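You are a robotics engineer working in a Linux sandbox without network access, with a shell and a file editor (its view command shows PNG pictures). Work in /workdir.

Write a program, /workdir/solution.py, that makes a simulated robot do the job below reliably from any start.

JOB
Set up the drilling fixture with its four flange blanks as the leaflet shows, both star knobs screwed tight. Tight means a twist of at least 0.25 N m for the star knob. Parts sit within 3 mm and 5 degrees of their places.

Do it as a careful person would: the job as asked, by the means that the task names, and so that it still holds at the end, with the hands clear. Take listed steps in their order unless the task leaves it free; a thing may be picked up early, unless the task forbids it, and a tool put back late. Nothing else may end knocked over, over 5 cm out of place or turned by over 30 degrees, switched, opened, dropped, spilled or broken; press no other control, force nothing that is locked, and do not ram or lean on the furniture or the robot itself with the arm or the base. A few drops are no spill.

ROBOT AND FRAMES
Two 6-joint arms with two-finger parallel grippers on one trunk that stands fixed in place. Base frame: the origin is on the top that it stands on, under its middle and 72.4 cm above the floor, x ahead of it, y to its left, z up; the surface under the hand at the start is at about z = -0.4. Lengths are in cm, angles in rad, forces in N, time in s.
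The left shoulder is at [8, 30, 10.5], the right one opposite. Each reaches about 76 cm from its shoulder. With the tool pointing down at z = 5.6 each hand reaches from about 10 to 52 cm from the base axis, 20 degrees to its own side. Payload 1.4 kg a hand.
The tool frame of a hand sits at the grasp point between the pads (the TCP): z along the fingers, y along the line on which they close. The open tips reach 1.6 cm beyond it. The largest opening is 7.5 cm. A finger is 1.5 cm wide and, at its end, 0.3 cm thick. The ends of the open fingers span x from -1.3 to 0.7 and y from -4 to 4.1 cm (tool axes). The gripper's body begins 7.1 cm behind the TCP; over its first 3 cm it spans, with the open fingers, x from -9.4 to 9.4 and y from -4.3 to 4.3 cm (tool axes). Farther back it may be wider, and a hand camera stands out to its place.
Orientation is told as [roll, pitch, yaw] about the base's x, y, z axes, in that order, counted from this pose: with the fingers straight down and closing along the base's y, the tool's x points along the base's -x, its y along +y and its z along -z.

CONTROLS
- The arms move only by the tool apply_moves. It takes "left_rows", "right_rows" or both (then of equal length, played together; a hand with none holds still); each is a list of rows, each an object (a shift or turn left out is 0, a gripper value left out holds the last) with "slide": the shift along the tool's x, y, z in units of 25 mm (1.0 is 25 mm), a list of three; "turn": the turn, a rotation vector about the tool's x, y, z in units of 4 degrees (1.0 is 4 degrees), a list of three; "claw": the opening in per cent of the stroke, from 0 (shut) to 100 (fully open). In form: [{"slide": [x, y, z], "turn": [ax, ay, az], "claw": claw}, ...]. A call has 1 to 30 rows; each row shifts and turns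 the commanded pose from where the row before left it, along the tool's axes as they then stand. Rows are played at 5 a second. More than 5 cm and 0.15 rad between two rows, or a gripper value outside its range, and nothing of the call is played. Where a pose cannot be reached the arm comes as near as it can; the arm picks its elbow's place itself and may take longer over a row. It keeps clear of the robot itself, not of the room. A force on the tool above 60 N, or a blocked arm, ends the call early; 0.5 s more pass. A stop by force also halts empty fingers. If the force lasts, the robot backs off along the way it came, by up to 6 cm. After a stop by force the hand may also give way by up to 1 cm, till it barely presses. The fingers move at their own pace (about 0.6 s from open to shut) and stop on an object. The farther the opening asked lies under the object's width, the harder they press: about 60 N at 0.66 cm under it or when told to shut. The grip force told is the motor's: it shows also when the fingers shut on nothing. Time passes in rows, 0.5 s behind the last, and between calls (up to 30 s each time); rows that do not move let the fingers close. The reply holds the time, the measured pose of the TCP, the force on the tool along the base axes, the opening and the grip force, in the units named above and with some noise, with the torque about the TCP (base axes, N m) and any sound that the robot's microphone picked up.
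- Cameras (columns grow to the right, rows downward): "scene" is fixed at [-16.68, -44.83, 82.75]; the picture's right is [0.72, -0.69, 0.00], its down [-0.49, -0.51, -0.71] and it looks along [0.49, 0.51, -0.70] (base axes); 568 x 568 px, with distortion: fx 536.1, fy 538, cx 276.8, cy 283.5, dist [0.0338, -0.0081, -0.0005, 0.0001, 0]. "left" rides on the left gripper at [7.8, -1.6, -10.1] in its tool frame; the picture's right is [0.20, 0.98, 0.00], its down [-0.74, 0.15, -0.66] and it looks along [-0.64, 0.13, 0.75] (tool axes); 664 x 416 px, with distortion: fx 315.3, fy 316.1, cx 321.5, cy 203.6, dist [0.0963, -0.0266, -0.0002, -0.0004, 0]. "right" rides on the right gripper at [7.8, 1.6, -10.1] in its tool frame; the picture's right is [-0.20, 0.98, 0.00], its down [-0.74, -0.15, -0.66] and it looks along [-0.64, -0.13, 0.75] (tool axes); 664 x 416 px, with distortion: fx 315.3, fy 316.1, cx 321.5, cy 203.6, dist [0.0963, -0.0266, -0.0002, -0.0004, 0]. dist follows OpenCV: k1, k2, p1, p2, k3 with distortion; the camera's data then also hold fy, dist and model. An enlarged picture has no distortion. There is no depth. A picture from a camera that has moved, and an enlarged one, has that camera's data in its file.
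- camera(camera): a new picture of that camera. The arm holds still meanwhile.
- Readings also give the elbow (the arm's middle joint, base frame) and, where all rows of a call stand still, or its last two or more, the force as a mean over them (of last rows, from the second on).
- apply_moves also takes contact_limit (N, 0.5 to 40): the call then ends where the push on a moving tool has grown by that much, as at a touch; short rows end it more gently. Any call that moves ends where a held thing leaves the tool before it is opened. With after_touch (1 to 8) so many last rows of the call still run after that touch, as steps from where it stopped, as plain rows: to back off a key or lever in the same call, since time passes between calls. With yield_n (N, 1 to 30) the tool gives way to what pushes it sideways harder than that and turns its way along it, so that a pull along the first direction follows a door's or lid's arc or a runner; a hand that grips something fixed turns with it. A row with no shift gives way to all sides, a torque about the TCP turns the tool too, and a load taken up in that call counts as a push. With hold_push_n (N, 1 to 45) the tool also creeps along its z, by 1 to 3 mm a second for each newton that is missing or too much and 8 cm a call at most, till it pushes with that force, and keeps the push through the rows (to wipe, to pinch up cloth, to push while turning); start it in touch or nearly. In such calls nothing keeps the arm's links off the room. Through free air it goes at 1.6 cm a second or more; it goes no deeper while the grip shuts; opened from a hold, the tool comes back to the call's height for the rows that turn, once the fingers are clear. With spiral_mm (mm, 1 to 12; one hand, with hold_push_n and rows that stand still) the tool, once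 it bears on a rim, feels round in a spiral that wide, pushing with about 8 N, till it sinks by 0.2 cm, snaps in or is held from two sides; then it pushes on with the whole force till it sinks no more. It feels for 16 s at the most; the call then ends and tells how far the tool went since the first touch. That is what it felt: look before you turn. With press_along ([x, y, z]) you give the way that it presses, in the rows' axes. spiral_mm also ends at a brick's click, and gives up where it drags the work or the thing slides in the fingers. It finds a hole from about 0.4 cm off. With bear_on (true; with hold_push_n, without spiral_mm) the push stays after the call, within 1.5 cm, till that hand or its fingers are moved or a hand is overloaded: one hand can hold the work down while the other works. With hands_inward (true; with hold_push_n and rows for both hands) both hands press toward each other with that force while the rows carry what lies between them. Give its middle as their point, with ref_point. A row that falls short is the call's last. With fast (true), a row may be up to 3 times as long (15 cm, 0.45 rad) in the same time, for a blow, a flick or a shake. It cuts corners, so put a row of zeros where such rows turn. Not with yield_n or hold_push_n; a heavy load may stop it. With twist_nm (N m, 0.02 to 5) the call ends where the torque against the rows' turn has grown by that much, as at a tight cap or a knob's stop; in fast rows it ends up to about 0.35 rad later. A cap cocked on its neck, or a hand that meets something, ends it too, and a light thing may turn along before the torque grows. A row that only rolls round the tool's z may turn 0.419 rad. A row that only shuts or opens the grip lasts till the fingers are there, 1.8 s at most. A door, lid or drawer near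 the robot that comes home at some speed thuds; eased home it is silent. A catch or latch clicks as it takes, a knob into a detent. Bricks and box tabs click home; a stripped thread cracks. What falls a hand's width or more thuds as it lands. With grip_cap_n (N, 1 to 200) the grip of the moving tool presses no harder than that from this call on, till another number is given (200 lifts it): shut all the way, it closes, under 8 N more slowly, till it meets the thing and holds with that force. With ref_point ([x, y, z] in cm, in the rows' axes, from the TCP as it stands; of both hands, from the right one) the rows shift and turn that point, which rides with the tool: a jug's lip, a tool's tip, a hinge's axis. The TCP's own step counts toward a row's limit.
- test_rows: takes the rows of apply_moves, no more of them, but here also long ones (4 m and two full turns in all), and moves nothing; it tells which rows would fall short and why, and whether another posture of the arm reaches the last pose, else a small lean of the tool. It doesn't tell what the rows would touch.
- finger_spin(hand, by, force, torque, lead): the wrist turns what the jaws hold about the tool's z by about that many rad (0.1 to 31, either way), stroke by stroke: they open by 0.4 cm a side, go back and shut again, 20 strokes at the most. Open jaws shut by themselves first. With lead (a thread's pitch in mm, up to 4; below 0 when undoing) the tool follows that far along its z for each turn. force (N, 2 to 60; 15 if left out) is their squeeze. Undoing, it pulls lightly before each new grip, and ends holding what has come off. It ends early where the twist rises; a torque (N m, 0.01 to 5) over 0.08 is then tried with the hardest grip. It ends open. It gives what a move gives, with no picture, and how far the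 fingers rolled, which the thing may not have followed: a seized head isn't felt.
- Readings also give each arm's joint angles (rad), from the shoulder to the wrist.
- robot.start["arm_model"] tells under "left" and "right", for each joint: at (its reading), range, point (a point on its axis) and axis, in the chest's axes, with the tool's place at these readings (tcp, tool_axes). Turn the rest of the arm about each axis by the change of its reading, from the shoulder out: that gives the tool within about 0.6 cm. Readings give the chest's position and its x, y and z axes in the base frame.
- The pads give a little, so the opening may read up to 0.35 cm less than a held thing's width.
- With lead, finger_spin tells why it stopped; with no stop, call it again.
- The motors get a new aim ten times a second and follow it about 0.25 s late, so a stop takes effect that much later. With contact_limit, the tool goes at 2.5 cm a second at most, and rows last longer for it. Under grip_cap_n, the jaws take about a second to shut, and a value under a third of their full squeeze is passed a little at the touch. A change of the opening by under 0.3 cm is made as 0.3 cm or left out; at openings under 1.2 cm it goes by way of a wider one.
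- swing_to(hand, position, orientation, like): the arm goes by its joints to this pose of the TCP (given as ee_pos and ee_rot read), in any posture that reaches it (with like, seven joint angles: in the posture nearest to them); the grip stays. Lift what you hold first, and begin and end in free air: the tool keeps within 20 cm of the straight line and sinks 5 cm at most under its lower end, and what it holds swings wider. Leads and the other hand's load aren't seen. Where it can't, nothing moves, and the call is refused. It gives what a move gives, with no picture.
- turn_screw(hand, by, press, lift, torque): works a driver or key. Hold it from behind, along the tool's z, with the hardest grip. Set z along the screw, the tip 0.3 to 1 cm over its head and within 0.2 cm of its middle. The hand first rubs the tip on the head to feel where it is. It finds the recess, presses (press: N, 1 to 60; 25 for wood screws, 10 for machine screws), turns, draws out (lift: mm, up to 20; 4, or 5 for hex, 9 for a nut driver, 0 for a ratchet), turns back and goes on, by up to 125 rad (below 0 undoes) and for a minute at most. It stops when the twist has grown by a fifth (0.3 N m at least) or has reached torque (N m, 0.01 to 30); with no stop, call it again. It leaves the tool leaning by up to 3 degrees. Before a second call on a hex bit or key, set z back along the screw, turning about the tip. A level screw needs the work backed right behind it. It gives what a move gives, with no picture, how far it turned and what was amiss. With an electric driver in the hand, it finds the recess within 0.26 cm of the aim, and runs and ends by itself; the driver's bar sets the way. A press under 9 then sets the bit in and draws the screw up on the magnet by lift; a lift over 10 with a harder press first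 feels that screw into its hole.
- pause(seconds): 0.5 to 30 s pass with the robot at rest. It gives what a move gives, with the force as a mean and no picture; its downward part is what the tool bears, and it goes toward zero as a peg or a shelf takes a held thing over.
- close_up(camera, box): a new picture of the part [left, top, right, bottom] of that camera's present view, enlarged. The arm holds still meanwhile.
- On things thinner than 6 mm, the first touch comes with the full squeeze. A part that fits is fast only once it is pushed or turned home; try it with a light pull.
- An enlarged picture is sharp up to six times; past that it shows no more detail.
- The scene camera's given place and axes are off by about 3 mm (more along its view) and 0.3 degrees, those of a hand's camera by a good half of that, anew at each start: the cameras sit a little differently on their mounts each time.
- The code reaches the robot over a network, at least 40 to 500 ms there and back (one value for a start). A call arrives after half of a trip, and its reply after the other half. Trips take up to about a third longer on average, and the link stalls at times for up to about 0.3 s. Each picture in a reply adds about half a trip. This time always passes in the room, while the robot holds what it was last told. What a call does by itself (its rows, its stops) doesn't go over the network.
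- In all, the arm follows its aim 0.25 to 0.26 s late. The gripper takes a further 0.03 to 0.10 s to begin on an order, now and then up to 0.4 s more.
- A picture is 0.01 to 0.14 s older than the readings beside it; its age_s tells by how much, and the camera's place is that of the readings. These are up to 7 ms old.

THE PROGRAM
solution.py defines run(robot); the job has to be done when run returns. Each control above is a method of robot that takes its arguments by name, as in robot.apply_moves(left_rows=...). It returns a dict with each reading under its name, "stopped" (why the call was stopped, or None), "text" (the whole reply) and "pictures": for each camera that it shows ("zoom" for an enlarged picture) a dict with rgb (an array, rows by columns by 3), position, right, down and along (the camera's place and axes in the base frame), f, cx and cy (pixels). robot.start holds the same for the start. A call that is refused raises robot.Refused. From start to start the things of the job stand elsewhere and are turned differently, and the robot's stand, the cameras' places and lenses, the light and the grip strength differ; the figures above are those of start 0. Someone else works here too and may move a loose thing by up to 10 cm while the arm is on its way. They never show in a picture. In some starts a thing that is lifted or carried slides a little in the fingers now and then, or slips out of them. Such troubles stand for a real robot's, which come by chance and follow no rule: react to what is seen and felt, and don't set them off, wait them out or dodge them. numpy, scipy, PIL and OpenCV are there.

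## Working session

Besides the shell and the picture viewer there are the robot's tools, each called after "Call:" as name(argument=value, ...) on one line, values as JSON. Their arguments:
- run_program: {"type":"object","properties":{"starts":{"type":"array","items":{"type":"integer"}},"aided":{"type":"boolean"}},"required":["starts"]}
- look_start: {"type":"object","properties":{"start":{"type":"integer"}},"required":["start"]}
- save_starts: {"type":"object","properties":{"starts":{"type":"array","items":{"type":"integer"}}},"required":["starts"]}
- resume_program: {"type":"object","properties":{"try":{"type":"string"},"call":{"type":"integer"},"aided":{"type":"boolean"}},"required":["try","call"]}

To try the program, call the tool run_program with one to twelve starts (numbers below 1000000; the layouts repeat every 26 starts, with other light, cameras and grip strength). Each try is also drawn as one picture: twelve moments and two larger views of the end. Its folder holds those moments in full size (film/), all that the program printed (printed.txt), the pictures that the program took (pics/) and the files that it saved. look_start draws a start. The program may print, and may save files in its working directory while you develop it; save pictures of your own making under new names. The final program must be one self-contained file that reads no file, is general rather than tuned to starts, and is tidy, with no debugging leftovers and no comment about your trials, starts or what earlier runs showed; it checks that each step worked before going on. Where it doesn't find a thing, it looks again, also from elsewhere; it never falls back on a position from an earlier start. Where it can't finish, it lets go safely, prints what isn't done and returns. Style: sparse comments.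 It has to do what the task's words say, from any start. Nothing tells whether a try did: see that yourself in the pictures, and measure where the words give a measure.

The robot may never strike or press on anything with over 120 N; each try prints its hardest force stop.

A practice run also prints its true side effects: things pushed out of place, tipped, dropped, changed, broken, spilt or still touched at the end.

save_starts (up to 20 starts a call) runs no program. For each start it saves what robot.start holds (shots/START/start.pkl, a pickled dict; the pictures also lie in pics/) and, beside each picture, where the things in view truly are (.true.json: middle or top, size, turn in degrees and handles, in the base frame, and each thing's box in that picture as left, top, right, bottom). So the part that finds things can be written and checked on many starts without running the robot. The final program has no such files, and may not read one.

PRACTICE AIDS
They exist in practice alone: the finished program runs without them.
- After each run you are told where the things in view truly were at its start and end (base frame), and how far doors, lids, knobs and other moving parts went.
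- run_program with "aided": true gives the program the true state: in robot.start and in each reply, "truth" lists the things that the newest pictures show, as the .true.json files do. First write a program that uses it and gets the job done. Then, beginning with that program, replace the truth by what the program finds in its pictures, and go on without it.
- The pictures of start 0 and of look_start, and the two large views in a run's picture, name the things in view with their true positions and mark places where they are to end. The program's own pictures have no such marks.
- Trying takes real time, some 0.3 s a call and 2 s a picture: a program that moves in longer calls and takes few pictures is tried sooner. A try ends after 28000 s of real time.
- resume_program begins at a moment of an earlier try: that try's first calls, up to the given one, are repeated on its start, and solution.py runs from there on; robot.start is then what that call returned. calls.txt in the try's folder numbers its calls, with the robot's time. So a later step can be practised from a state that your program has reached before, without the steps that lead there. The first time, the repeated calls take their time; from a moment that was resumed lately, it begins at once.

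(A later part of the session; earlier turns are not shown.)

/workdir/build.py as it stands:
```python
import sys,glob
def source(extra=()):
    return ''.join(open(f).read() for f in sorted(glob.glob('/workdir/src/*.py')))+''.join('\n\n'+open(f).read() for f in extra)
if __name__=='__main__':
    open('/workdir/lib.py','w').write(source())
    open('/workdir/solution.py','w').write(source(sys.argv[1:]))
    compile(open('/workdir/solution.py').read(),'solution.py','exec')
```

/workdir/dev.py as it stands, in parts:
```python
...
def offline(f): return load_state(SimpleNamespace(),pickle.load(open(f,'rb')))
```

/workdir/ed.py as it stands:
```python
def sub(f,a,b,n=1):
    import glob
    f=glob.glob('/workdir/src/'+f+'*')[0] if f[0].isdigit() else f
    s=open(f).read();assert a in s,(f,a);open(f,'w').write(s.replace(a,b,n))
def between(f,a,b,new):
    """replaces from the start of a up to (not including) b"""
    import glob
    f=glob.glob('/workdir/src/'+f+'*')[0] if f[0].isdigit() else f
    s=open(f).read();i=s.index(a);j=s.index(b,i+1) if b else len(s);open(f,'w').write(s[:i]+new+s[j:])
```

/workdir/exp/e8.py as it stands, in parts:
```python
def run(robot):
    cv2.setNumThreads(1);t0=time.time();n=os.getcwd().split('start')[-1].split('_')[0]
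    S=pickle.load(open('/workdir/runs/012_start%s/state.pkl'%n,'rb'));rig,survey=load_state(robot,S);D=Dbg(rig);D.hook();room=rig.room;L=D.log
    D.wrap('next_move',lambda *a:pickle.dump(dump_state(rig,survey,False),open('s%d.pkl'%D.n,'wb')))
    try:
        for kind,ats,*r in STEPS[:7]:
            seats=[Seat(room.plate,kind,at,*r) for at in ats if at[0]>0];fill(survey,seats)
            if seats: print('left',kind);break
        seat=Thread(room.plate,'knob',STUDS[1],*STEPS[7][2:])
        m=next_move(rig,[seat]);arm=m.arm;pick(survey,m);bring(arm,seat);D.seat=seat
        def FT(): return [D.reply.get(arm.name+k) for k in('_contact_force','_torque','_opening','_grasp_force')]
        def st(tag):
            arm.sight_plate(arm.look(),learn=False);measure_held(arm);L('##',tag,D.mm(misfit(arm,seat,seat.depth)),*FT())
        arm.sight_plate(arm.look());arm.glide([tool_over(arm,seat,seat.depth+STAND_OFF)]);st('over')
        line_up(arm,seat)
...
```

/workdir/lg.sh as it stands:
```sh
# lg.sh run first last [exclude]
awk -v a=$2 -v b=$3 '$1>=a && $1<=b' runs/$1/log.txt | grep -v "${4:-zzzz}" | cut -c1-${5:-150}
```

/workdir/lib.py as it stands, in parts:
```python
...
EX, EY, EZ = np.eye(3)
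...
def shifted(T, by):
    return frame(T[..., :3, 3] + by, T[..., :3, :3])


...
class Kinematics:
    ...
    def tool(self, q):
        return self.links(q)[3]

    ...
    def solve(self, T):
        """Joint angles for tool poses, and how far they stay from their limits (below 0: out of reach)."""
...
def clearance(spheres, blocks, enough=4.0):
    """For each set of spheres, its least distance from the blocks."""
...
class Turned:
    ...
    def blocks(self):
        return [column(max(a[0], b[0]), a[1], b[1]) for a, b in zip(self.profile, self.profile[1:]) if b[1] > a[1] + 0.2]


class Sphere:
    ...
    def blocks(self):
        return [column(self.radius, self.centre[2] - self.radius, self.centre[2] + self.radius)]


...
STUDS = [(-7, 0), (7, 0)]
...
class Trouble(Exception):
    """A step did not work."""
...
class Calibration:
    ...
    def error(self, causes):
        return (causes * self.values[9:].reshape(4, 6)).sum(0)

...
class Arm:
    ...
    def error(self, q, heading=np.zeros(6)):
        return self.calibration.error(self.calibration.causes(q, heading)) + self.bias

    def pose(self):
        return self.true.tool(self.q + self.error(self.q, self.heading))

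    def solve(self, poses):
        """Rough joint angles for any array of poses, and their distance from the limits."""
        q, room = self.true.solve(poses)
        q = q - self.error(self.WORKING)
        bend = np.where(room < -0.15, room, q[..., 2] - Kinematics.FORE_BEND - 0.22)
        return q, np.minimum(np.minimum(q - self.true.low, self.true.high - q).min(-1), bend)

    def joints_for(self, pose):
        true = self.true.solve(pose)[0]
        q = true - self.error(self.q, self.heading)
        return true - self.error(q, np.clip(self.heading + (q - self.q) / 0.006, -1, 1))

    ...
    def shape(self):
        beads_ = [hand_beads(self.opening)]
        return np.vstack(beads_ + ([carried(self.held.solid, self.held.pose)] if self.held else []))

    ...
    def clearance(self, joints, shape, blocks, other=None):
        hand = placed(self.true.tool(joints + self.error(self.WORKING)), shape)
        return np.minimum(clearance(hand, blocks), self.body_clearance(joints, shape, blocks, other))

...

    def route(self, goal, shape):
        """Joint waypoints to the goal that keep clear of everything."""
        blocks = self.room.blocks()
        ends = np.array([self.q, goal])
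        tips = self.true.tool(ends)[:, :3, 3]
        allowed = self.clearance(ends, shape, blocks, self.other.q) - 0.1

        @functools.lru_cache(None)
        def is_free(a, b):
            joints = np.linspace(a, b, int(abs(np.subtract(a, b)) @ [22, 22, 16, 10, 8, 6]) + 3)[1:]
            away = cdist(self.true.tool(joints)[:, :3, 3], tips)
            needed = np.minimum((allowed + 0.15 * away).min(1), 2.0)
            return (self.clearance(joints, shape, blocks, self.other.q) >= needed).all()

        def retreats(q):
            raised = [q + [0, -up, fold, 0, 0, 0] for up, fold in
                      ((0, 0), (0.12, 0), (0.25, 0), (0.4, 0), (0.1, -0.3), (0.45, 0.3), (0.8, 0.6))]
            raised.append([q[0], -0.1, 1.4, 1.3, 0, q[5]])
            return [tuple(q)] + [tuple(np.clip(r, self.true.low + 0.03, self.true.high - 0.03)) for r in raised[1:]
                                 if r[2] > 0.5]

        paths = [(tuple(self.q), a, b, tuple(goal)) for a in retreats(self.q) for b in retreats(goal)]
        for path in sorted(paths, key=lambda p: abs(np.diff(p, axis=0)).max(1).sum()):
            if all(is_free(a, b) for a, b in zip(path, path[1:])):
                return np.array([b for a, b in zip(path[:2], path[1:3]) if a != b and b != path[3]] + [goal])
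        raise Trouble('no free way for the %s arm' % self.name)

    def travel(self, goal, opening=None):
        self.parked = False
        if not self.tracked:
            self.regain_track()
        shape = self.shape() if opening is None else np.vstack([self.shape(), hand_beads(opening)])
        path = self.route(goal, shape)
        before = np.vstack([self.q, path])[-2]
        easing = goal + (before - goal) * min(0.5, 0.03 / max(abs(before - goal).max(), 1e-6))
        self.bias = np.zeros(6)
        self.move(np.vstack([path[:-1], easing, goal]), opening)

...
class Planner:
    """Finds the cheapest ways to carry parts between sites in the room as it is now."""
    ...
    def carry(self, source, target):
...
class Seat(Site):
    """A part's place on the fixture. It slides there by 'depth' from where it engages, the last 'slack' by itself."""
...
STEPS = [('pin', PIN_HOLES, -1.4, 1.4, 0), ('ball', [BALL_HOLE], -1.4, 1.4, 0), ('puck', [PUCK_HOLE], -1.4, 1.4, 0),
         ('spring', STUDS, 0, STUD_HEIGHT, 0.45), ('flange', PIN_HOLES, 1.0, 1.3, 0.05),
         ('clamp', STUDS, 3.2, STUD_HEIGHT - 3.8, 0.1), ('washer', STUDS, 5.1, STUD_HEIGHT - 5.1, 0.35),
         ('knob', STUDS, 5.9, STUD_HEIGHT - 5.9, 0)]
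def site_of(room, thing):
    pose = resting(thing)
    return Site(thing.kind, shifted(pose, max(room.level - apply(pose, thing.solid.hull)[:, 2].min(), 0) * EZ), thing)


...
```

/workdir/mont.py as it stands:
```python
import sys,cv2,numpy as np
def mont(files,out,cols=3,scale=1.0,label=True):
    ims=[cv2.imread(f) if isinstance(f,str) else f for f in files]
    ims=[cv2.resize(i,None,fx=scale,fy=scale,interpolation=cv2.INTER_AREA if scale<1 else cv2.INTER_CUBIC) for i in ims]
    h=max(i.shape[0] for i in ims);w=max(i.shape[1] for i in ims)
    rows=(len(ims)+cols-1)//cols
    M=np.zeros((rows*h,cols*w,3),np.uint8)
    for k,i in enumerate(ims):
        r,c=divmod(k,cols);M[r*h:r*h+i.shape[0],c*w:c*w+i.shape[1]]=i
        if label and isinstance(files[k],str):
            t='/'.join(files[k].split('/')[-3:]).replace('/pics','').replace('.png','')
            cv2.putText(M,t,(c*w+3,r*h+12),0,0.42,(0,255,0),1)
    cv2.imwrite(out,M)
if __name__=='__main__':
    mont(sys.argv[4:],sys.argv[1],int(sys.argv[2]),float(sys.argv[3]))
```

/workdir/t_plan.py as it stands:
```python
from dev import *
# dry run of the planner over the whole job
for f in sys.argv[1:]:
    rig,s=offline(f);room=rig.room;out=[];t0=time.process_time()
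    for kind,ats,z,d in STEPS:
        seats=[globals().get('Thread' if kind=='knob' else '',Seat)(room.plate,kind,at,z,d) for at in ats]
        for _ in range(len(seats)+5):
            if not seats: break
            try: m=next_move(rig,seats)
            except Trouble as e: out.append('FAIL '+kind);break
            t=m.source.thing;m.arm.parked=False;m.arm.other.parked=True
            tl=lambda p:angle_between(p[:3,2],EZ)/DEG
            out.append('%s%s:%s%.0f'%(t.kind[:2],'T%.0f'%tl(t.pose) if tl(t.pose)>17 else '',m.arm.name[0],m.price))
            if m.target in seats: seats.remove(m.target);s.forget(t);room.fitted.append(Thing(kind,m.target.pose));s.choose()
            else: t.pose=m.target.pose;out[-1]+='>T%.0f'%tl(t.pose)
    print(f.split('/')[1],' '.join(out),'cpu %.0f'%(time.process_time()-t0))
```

```bash
cd /workdir && ./lg.sh 023_start24 0 400 "plate\|held 0\|spot\|settle" 130 | tail -50; python ov.py 023_start24 60 160 'held\|done' >/dev/null 2>&1; cat ov.py
```

```text
0 0s PICK pin left 41. 2.1 0.6; lean 7 w 3.1 price 1.9 -> 7. 4.5 0.5;
1 168s   travel left lag -4. 28. 1. 5. -0. 7.;
10 180s   travel left lag -2. 8. 10. -12. 11. 6.;
20 188s   lowered 0.61 0.4 -0.5 4.8 -0.5 -0.5 -0. ; F [-0.8, 1.1, -0.6]
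23 190s   SEATED pin 0.2 -0. 0.1 0. -0. -0. ; F [1.0, -2.1, 0.2]
27 194s   DONE 0.73 1.00 -0.1 0. -0.3 0. 0.3 0. ;
27 194s PICK pin left 45.2 25.1 0.9; lean 7 w 3.1 price 2.0 -> 7. -4.5 0.5;
28 200s   travel left lag 2. 23. 7. 15. -14. -13.;
39 217s   travel left lag 3. 15. 1. -13. 5. -7.;
47 223s   lowered 1.06 0.6 -0.7 6.6 -1.1 -0.7 -0. ; F [-0.8, 1.1, 0.6]
50 225s   SEATED pin 0.4 -0.3 -0.6 -0.1 0.1 0. ; F [2.1, -3.2, 0.1]
54 229s   DONE 0.72 1.00 -0.3 -0.3 -0.1 -0.3 0.3 -0. ;
54 229s PICK spring left 23.9 22.1 0.4; lean 7 w 1.8 price 0.4 -> 7. 0. 1.5;
55 233s   travel left lag 7. -20. 13. -5. 6. 6.;
66 248s   travel left lag -5. 17. -24. 17. 4. -12.;
76 256s   lowered 0.76 0.3 0.4 5.5 -0.8 -0.3 -0. ; F [-1.5, 1.6, -1.0]
80 262s   SEATED spring 0.1 -0.6 -4.8 -1.2 -0.2 -0. ; F [-0.9, 0.8, 1.4]
84 267s   DONE 0.81 0.88 0.5 0.2 2.4 0.2 -0.4 -0. ;
84 267s PICK flange left 18.5 17.1 -0.1; lean -0 w 3.2 price 0.0 -> 7. 4.5 2.1;
85 275s   travel left lag 2. -19. 7. -7. 0. 18.;
93 286s   travel left lag -5. 27. -29. 22. 2. 18.;
105 296s   lowered 1.03 1.1 -1. 5.8 -0.9 -0.6 -0. ; F [-2.9, 2.9, -1.3]
108 298s   SEATED flange -0.3 0.4 0.2 -0.3 -0. -0. ; F [3.8, -4.7, 1.6]
112 302s   DONE 0.75 0.99 0.8 -0.5 -0.5 -0.2 0.3 0. ;
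112 302s PICK flange left 6.4 8.7 -0.1; lean -7 w 3.2 price 0.4 -> 7. -4.5 2.1;
113 308s   travel left lag 1. 10. 17. -16. 5. 9.;
121 319s   travel left lag -1. 19. -6. 15. 6. -13.;
129 325s   lowered 1.04 0.2 -0.3 5. -1.6 -0.7 0. ; F [0.1, 0.9, 0.5]
132 327s   SEATED flange 0.3 -0.2 0.2 0.1 -0.3 -0. ; F [1.8, -3.4, 0.3]
136 331s   DONE 0.75 0.97 0.1 -0.8 -0. -0.8 -0.2 -0. ;
136 331s PICK clamp left -10.6 18.3 0. ; lean 7 w 2.6 price 0.4 -> 7. 0. 4.4;
136 331s PICK clamp left 29.1 -9. -0.5; lean 7 w 2.6 price 1.8 -> 7. 0. 4.4;
137 338s   travel left lag -7. 12. 9. -14. 13. 11.;
147 352s STOP stopped in row 11 (left hand): the held thing left the tool; the commanded pose is now the measured one
150 356s   travel left lag 3. 13. 3. -3. -2. 9.;
153 356s PICK clamp left -10.6 18.3 0. ; lean 22 w 2.6 price 8.9 -> 7. 0. 4.4;
153 356s PICK clamp left -10.6 18.3 0. ; lean -7 w 2.6 price 12.8 -> 7. 0. 4.4;
153 356s PICK clamp right 16.9 -5. -0.4; lean -23 w 2.6 price 16.0 -> 7. 0. 4.4;
154 373s   travel left lag 7. -15. 16. 14. 2. 5.;
157 384s   travel right lag -15. 26. -34. 2. -1. 20.;
158 384s PICK clamp left -10.6 18.3 0. ; lean 38 w 2.6 price 19.5 -> 7. 0. 4.4;
158 384s PICK clamp left -10.6 18.3 0. ; lean -30 w 2.6 price 19.9 -> 9.6 -15.5 -1.1;
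158 384s PICK clamp left -10.6 18.3 0. ; lean -0 w 2.6 price 27.2 -> 7. 0. 4.4;
158 384s PICK clamp left -10.6 18.3 0. ; lean -15 w 2.6 price 21.7 -> 18.3 -14.4 -1.1;
158 384s PICK clamp left -10.6 18.3 0. ; lean -23 w 2.6 price 22.9 -> 17.6 -15.4 -1.1;
158 384s PICK clamp left -10.6 18.3 0. ; lean 38 w 2.6 price 23.6 -> 18.4 -16.7 -1.1;
158 384s PICK knob left 28.7 39.4 -0.1; lean -0 w 3.9 price 0.4 -> 7. 0. 7.;
# ov.py dir first last [pattern]: montage of the overlays
import sys,glob,cv2,os
from mont import mont
F=[f for f in sorted(glob.glob(f'runs/{sys.argv[1]}/ov/*{sys.argv[4] if len(sys.argv)>4 else ""}.jpg')) if int(sys.argv[2])<=int(os.path.basename(f)[:4])<=int(sys.argv[3])]
I=[cv2.imread(f) for f in F];I=[cv2.resize(i,None,fx=240/i.shape[0],fy=240/i.shape[0],interpolation=cv2.INTER_AREA) for i in I]
import numpy as np
rows=[[]]
for i in I:
    if sum(j.shape[1] for j in rows[-1])+i.shape[1]>1700: rows.append([])
    rows[-1].append(i)
W=max(sum(j.shape[1] for j in r) for r in rows)
cv2.imwrite('/tmp/a.png',np.vstack([np.hstack(r+[np.zeros((240,W-sum(j.shape[1] for j in r),3),np.uint8)]) for r in rows]))
```

View /workdir/runs/023_start24/film.png

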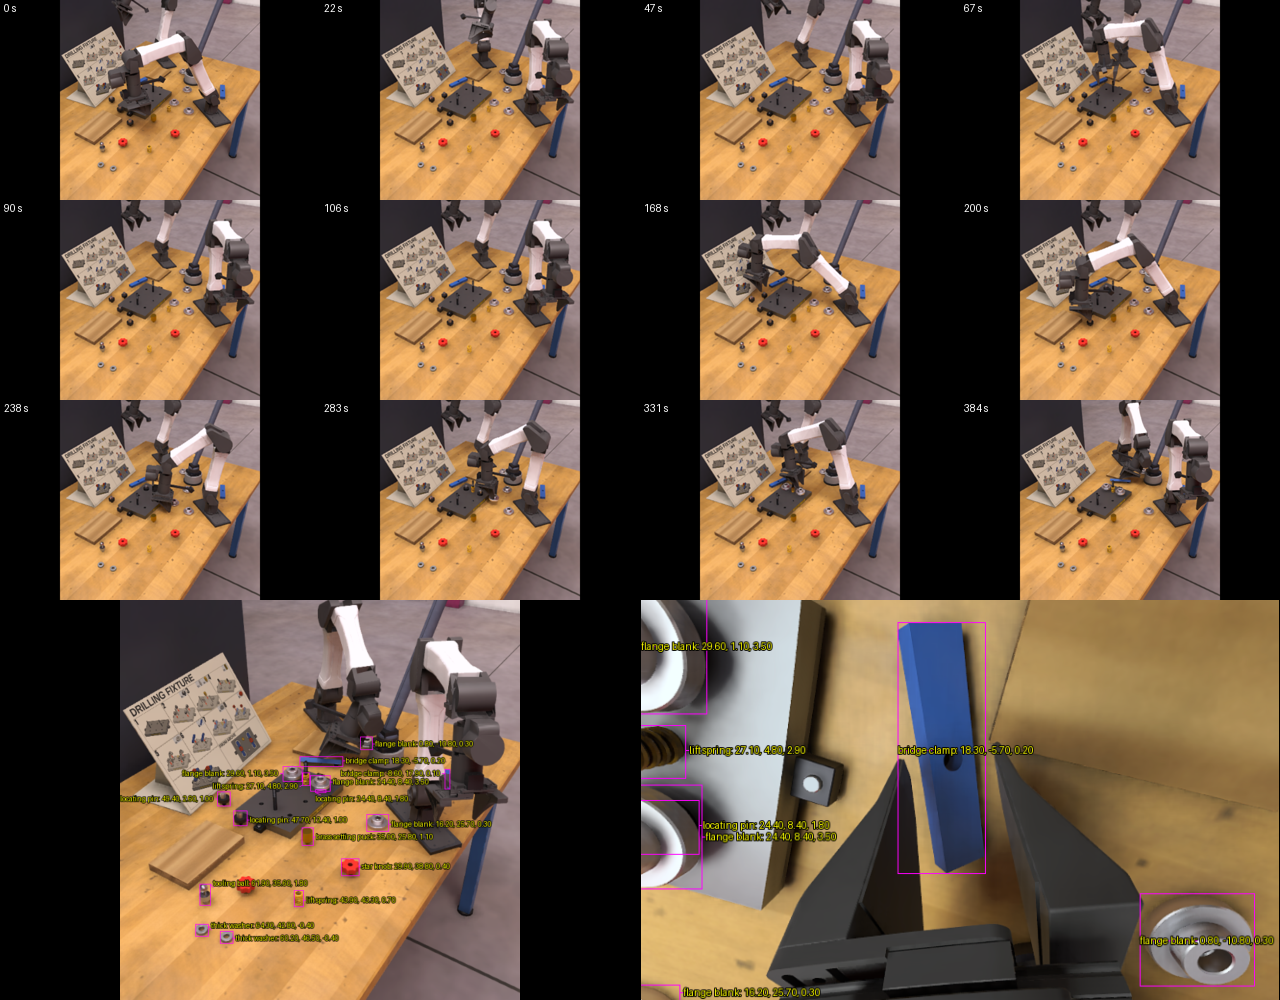

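```bash
cd /workdir && ./lg.sh 023_start24 137 152 "zzz" 130; cat dev.py | grep -n "def offline" -A12; cat > t_r.py <<'EOF'
from dev import *
M=pickle.load(open('runs/023_start24/moves.pkl','rb'))
rig,s=offline('runs/023_start24/state.pkl');a=rig.arms[0]
m=[m for m in M if m['n']==146][0]
for q in [m['q0'],*m['cmd'],m['q1']]: print(q.round(2),a.true.tool(q+a.error(q))[:3,3].round(1))
b=rig.arms[1];print(b.q,b.rest,a.q)
bl=rig.room.blocks()
print(b.clearance(np.array([b.q,b.rest]),b.shape(),bl,a.q))
for up in (0.05,0.12,0.25,0.4): print(up,b.clearance(np.array([b.q+[0,-up,0,0,0,0],b.q+[0,-up,-up,0,0,0]]),b.shape(),bl,a.q))
EOF
python t_r.py
```

```text
137 338s   travel left lag -7. 12. 9. -14. 13. 11.;
138 338s   spot clamp 0.72 0.99 moved 0.15 0.64 0.38; tilt 4 low 0.40
140 341s   spot clamp 0.85 1.00 moved 0.06 0.04 0.05; tilt 2 low 0.49
143 345s   settle 0.5 0.3 0.9 -0.2 0.3 0.3;
146 348s   held 0.77 0.62 change -0. -0. -1.1 0.1 0.2 0.3; vs plan -1.4 -0. -2.5; open 2.59
147 352s STOP stopped in row 11 (left hand): the held thing left the tool; the commanded pose is now the measured one
150 356s   travel left lag 3. 13. 3. -3. -2. 9.;
36:def offline(f): return load_state(SimpleNamespace(),pickle.load(open(f,'rb')))
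[-0.98  0.79  1.05  1.25  0.13  1.37] [29.  -8.   2.9]
[-0.89  0.08  1.6   1.14 -0.02 -0.06] [25.4  6.1 15.2]
[-0.9   0.21  1.59  1.15 -0.01 -0.05] [25.6  5.7 11.6]
[-0.9   0.24  1.59  1.15 -0.01 -0.05] [25.6  5.7 10.7]
[-0.9   0.11  1.59  1.16 -0.01 -0.04] [25.3  6.  14.5]
[ 1.442  0.196  2.079  1.044 -0.334  1.236] [-0.9  -0.3   1.85  1.3   0.    0.  ] [ 1.299 -0.318  1.847  1.299  0.001  0.001]
[0.904 4.   ]
0.05 [0.965 0.777]
0.12 [1.44  2.109]
0.25 [2.95 4.  ]
0.4 [4. 4.]
```

```bash
cd /workdir && cat > /tmp/p.py <<'EOF'
import sys;sys.path.insert(0,'/workdir')
from ed import *
between('60','    def route(self','    def travel(self','')
sub('60','path = self.route(goal, shape)','path = Router(self, goal, shape).waypoints()')
open('/workdir/src/58_route.py','w').write('''

class Router:
    """Finds a way by the joints that keeps clear of everything, by more the farther it is from its ends."""
    LEVERS = np.array([22, 22, 16, 10, 8, 6])

    def __init__(self, arm, goal, shape):
        self.arm, self.shape, self.blocks = arm, shape, arm.room.blocks()
        self.ends = np.array([arm.q, goal])
        self.tips = arm.true.tool(self.ends)[:, :3, 3]
        self.allowed = arm.clearance(self.ends, shape, self.blocks, arm.other.q) - 0.1
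        self.is_free = functools.lru_cache(None)(self.check)

    def check(self, a, b, margin):
        joints = np.linspace(a, b, int(abs(np.subtract(a, b)) @ self.LEVERS) + 3)[1:]
        away = np.maximum(cdist(self.arm.true.tool(joints)[:, :3, 3], self.tips) - 2, 0)
        needed = np.minimum((self.allowed + 0.09 * margin * away).min(1), margin)
        return (self.arm.clearance(joints, self.shape, self.blocks, self.arm.other.q) >= needed).all()

    def passable(self, way, margin):
        return all(self.is_free(a, b, margin) for a, b in zip(way, way[1:]))

    def posture(self, q):
        return tuple(np.clip(q, np.maximum(self.arm.true.low + 0.03, [-9, -9, 0.55, -9, -9, -9]), self.arm.true.high - 0.03))

    def retreats(self, q):
        true = self.arm.true
        lifted, room = true.solve(shifted(true.tool(q), np.outer([2, 5], EZ)))
        raised = [q + [0, -up, fold, 0, 0, 0] for up, fold in
                  ((0.06, 0), (0.12, 0), (0.25, 0), (0.4, 0), (0.1, -0.3), (0.45, 0.3), (0.8, 0.6))]
        tucked = [[q[0], -0.1, 1.4, 1.3, 0, q[5]], [q[0], -0.5, 2.0, 1.45, 0, 0]]
        return [[tuple(q)]] + [[tuple(q), self.posture(r)] for r in [*lifted[room > 0.03], *raised, *tucked]]

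    def ways(self):
        """Ways to try and their margins: plain ones first, then those that two growing trees offer."""
        trees, rng = [self.retreats(q) for q in self.ends], self.arm.rig.random
        plain = sorted((a + b[::-1] for a, b in itertools.product(*trees)), key=lambda way: abs(np.diff(way, axis=0)).max(1).sum())
        yield from ((way, margin) for margin in (2.0, 1.2) for way in plain)
        trees = [[way for way in tree if self.passable(way, 1.0)] for tree in trees]

        def closest(tree, q):
            return min(tree, key=lambda way: abs(np.subtract(way[-1], q)) @ self.LEVERS)

        for tree in trees * 300:
            aim = rng.uniform([min(self.ends[:, 0]) - 0.4, -0.6, 0.9, 0.2, -0.8, -1.9], [max(self.ends[:, 0]) + 0.4, 0.9, 2.4, 1.5, 0.8, 1.9])
            aim[2] -= aim[1]
            way = closest(tree, aim)
            node = self.posture(way[-1] + (aim - way[-1]) * rng.uniform(0.2, 0.9) ** 2)
            if self.is_free(way[-1], node, 1.0):
                tree.append(way + [node])
                yield closest(trees[0], node) + closest(trees[1], node)[::-1], 1.0

    def waypoints(self):
        for way, margin in self.ways():
            if self.passable(way, margin):
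                path = [way[0]]
                for node, after in zip(way[1:], way[2:]):
                    if not self.is_free(path[-1], after, margin):
                        path.append(node)
                return np.array(path[1:] + [way[-1]])
        raise Trouble('no free way for the %s arm' % self.arm.name)
''')
sub('t_plan.py',"kind,ats,z,d in","kind,ats,*r in");sub('t_plan.py',"kind,at,z,d)","kind,at,*r)")
EOF
python /tmp/p.py; python build.py; cat > t_r.py <<'EOF'
from dev import *
rig,s=offline('runs/023_start24/state.pkl');a,b=rig.arms
t=time.time();print(Router(b,b.rest,b.shape()).waypoints().round(2),time.time()-t);b.q=b.rest
c=[t for t in rig.room.loose if t.kind=='clamp' and t.pose[0,3]<0][0]
rig.arms[0].failures=[]
m=Planner(rig).carry(site_of(rig.room,c),Seat(rig.room.plate,'clamp',STUDS[1],*STEPS[5][2:]))
g=a.joints_for(shifted(m.tool,3*EZ));t=time.time();print(Router(a,g,a.shape()).waypoints().round(2),time.time()-t)
R=Router(a,g,a.shape());R.retreats=lambda q:[[tuple(q)]];t=time.time();print(R.waypoints().round(2),time.time()-t)
EOF
python t_r.py
```

```text
[[ 1.44 -0.2   2.08  1.04 -0.33  1.24]
 [-0.9  -0.5   2.    1.45  0.    0.  ]
 [-0.9  -0.3   1.85  1.3   0.    0.  ]] 1.9998059272766113
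[[-2.45 -0.5   2.    1.45  0.    0.  ]
 [-2.45 -0.17  2.28  0.87  0.03  0.33]] 2.4558088779449463Traceback (most recent call last):
  File "/workdir/t_r.py", line 8, in <module>
    R=Router(a,g,a.shape());R.retreats=lambda q:[[tuple(q)]];t=time.time();print(R.waypoints().round(2),time.time()-t)
                                                                                 ~~~~~~~~~~~^^
  File "/workdir/lib.py", line 838, in waypoints
    raise Trouble('no free way for the %s arm' % self.arm.name)
lib.Trouble: no free way for the left arm
```

```bash
cd /workdir && python build.py exp/state.py exp/dbg.py exp/e8.py
```

```text
(no output)
```

Call:
resume_program(try="012_start24", call=55, aided=true)

```text
start 24: the program ran to its end; ended at 1450 s after 654 calls; force stops 0; side effects: fx clamp0 is still touched; fx knob0 is still touched; picture: runs/024_start24/film.png
truly, at the start (base frame, cm): flange blank middle [16.2, 25.7, 0.3], turned -133.0 degrees; locating pin middle [47.7, 12.4, 1.0], turned 23.0 degrees; flange blank middle [19.8, 16.4, 0.3], turned -137.0 degrees; locating pin middle [46.2, 24.2, 1.0], turned 27.0 degrees; flange blank middle [7.9, 8.1, 0.3], turned -19.0 degrees; locating pin middle [49.4, 2.6, 1.0], turned -147.0 degrees; flange blank middle [0.8, -10.8, 0.3], turned -154.0 degrees; tooling ball middle [61.9, 35.6, 1.8], turned 177.0 degrees; brass setting puck middle [35.0, 25.8, 1.1], turned 105.0 degrees; lift spring middle [43.9, 43.3, 0.7], turned 143.0 degrees; bridge clamp middle [30.7, -9.0, 0.1], turned -159.0 degrees; thick washer middle [64.3, 42.8, -0.4], turned -131.0 degrees; lift spring middle [25.1, 21.4, 0.7], turned -134.0 degrees; bridge clamp middle [-8.6, 17.9, 0.1], turned -123.0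 degrees; thick washer middle [60.2, 46.5, -0.4], turned -168.0 degrees; star knob middle [29.9, 38.8, 0.4], turned 179.0 degrees
truly, at the end (base frame, cm): flange blank middle [16.2, 25.7, 0.3], turned -133.0 degrees; locating pin middle [47.7, 12.4, 1.0], turned 23.0 degrees; flange blank middle [29.5, 1.1, 3.5], turned -122.0 degrees; flange blank middle [24.4, 8.5, 3.5], turned -65.0 degrees; locating pin middle [49.4, 2.6, 1.0], turned -147.0 degrees; flange blank middle [0.8, -10.8, 0.3], turned -154.0 degrees; tooling ball middle [61.9, 35.6, 1.8], turned 177.0 degrees; brass setting puck middle [35.0, 25.8, 1.1], turned 105.0 degrees; lift spring middle [43.9, 43.3, 0.7], turned 143.0 degrees; bridge clamp middle [18.7, -47.3, 15.6], turned -55.0 degrees; thick washer middle [64.3, 42.8, -0.4], turned -131.0 degrees; lift spring middle [27.1, 4.7, 2.9], turned -160.0 degrees; bridge clamp middle [26.9, 4.8, 4.9], turned -56.0 degrees; thick washer middle [60.2, 46.5, -0.4], turned -168.0 degrees; star knob middle [29.8, 39.0, 3.5], turned 178.0 degrees; star knob middle [53.0, 35.3, 0.4], turned -136.0 degrees
Trying again: the clamp does not sit right
Trying again: the clamp does not go home
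Trying again: the clamp does not go home
Trying again: the clamp does not go home
Trying again: the clamp does not go home
Trying again: the right arm fell short (stopped in row 4 (right hand): the held thing left the tool; the commanded pose is now the measured one)
Trying again: the clamp cannot be set down as it is held
Trying again: the clamp cannot be set down as it is held
Trying again: the clamp cannot be set down as it is held
Trying again: the clamp cannot be set down as it is held
Trying again: the clamp cannot be set down as it is held
left clamp
      ~~~~^^^^^^^^^^
  File "solution.py", line 2196, in g
    r=f(*a,**k)
  File "solution.py", line 1849, in pick
    measure_held(arm)
    ~~~~~~~~~~~~^^^^^
  File "solution.py", line 2196, in g
    r=f(*a,**k)
  File "solution.py", line 1872, in measure_held
    raise Trouble('the %s does not show between the fingers' % held.kind)
<run_path>.Trouble: the knob does not show between the fingers

real 1909
```

```bash
cd /workdir && grep -n "PICK\|STOP\|DONE\|SEATED" runs/024_start24/log.txt | cut -d: -f2- | cut -c1-120 | tail -22; ./lg.sh 024_start24 160 200 "travel" 120 | grep -A30 lowered | head -40
```

```text
74 257s   DONE 0.80 0.88 0.5 0.7 1.9 0.2 -0.4 -0. ;
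74 257s PICK flange left 18.5 17.1 -0.1; lean -0 w 3.2 price 0.0 -> 7. 4.5 2.1;
94 285s   SEATED flange 0.2 -0.5 0.4 -0.2 -0.3 -0. ; F [3.4, -3.1, 2.1]
98 288s   DONE 0.73 1.00 -0.4 0. -0. -0.3 -0.8 -0. ;
98 288s PICK flange left 6.4 8.7 -0.1; lean -7 w 3.2 price 0.4 -> 7. -4.5 2.1;
118 314s   SEATED flange -0.2 0.2 -0.3 -0.5 -0.1 0. ; F [0.6, -2.9, 1.1]
122 318s   DONE 0.74 0.98 0. -0.1 0.1 -0.9 -0.2 0. ;
122 318s PICK clamp left -10.6 18.3 0. ; lean 7 w 2.6 price 0.4 -> 7. 0. 4.4;
150 361s   SEATED clamp 0.8 -0.6 -2.1 -0.1 -0.4 0.3; F [2.5, -3.9, 0.3]
154 365s   DONE 0.82 0.79 -0.7 -0.5 -5.4 -0.3 0.4 -0.4;
215 554s PICK clamp left 29.1 -9. -0.5; lean 7 w 2.6 price 6.2 -> 7. 0. 4.4;
323 843s PICK clamp right 10.3 0.1 0.3; lean 22 w 2.6 price 6.4 -> 7. 0. 4.4;
434 1126s PICK clamp left 14.6 16.8 0.5; lean 38 w 2.6 price 4.3 -> 7. 0. 4.4;
501 1223s PICK clamp right 11.1 1.8 0.2; lean -7 w 2.6 price 1.4 -> 7. 0. 4.4;
553 1313s PICK clamp right 10. -2.7 0.3; lean 7 w 2.6 price 8.9 -> 7. 0. 4.4;
562 1325s STOP stopped in row 4 (right hand): the held thing left the tool; the commanded pose is now the measured one
568 1329s PICK clamp right 10.9 -0.7 0.2; lean 7 w 2.6 price 15.4 -> 7. 0. 4.4;
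583 1352s PICK clamp right 10.2 -1.2 0.3; lean 7 w 2.6 price 15.4 -> 7. 0. 4.4;
601 1375s PICK clamp right 11. 0. 0.3; lean 7 w 2.6 price 15.5 -> 7. 0. 4.4;
617 1396s PICK clamp right 12.1 0.4 0.2; lean 7 w 2.6 price 15.4 -> 7. 0. 4.4;
632 1414s PICK clamp right 10.5 3. 0.3; lean 7 w 2.6 price 15.4 -> 7. 0. 4.4;
641 1425s PICK knob left 28.7 39.4 -0.1; lean -0 w 3.9 price 5.0 -> 7. 0. 7.;
```

View /workdir/runs/024_start24/film.png

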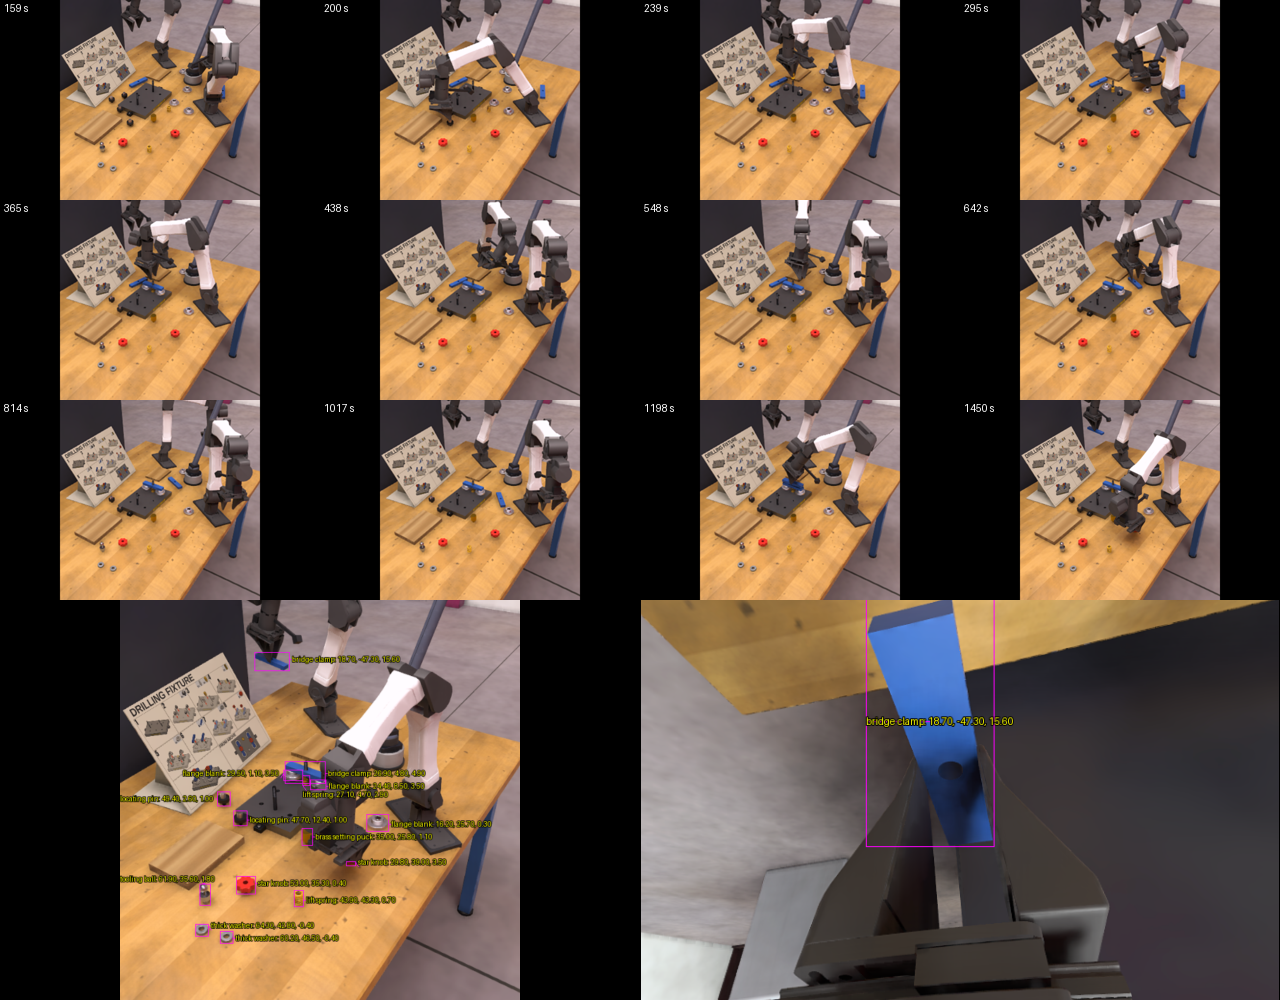

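```bash
cd /workdir && ls runs | head -30; ls runs/001_*/ runs/001_*/pics runs/002_*/pics | head -60; ls *.png /tmp/*.png | head -30; python ov.py 024_start24 560 660
```

```text
001_start0
005_start0
006_start0
006_start1
006_start15
006_start5
007_start0
007_start15
008_start15
009_start15
010_start13
010_start24
011_start0
011_start1
011_start13
011_start14
011_start15
011_start17
011_start19
011_start24
011_start3
011_start8
012_start0
012_start15
012_start24
012_start3
013_start0
014_start0
015_start0
016_start0
runs/001_start0/:
calls.txt
film
film.png
pics
printed.txt
solution.py
z0.png
z1.png
z2.png
z3.png
z4.png
z5.png
z6.png
z7.png

runs/001_start0/pics:
000_left.json
000_left.png
000_right.json
000_right.png
000_scene.json
000_scene.png
001_zoom.json
001_zoom.png
002_zoom.json
002_zoom.png
003_zoom.json
003_zoom.png
004_zoom.json
004_zoom.png
005_zoom.json
005_zoom.png
006_zoom.json
006_zoom.png
007_zoom.json
007_zoom.png
008_zoom.json
008_zoom.png
/tmp/a.png
/tmp/b.png
/tmp/c.pngls: cannot access 'runs/002_*/pics': No such file or directory
ls: cannot access '*.png': No such file or directory
```

View /tmp/a.png

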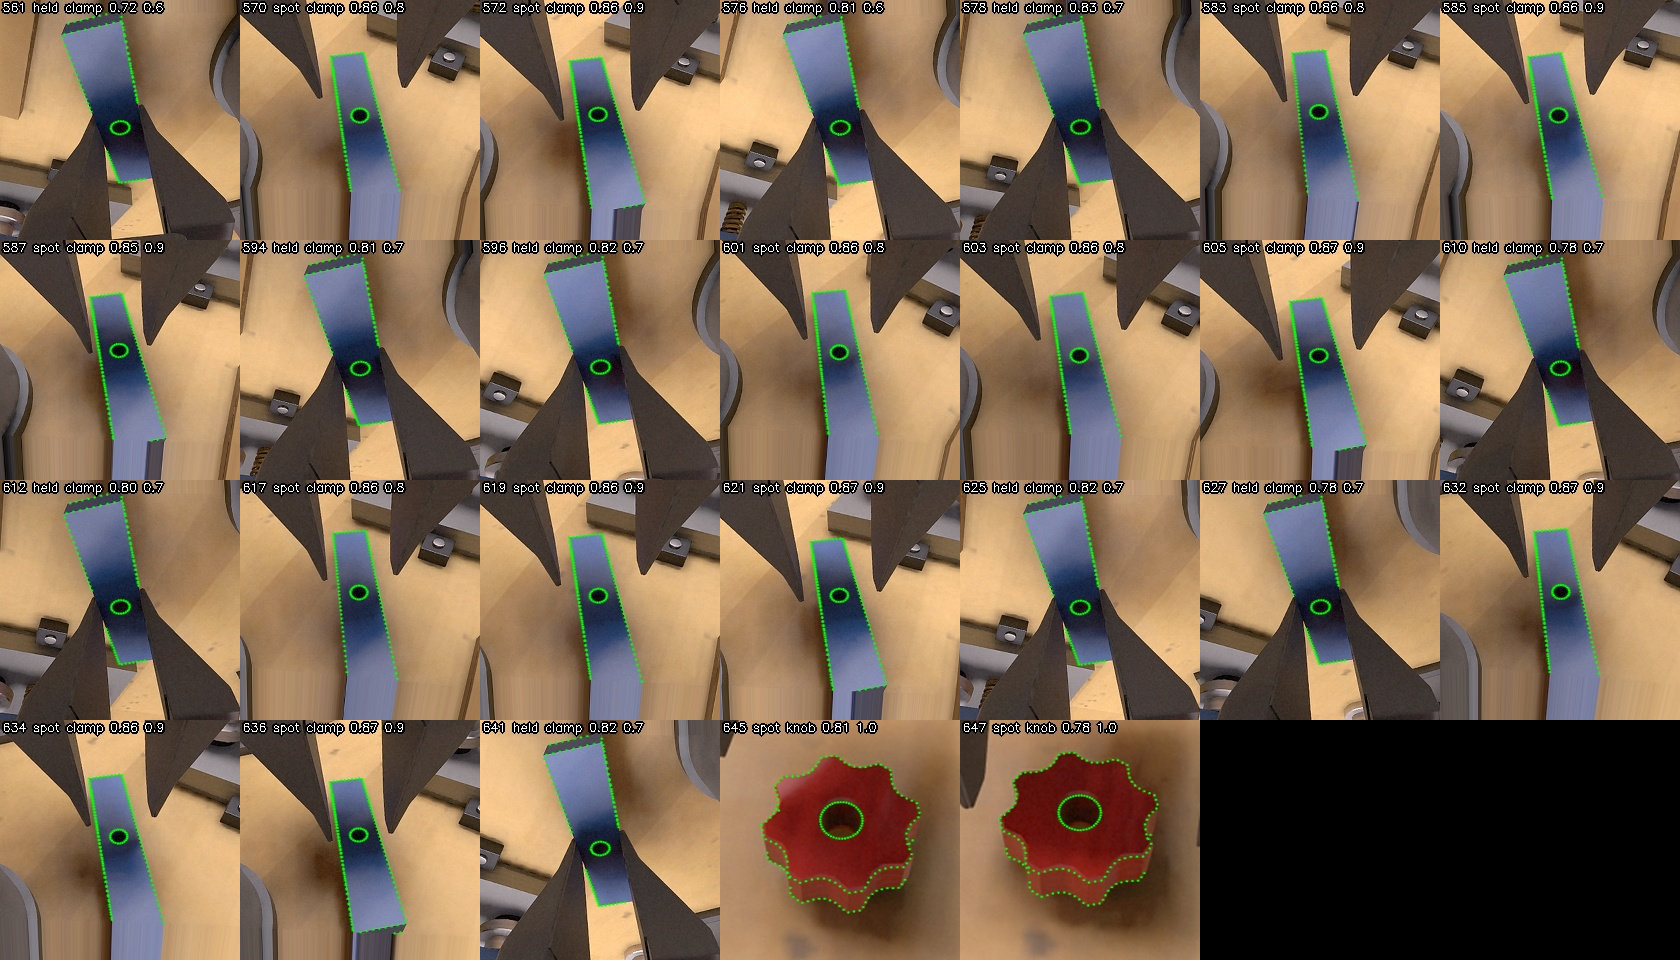

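```bash
cd /workdir && ls runs/005_start0 runs/005_start0/pics | head -40; python mont.py /tmp/a.png 4 0.6 runs/001_start0/z?.png
```

```text
runs/005_start0:
calls.txt
film
film.png
pics
printed.txt
solution.py

runs/005_start0/pics:
000_left.json
000_left.png
000_right.json
000_right.png
000_scene.json
000_scene.png
001_zoom.json
001_zoom.png
002_zoom.json
002_zoom.png
003_zoom.json
003_zoom.png
004_zoom.json
004_zoom.png
005_zoom.json
005_zoom.png
006_zoom.json
006_zoom.png
007_zoom.json
007_zoom.png
008_zoom.json
008_zoom.png
075_left.json
075_left.png
```

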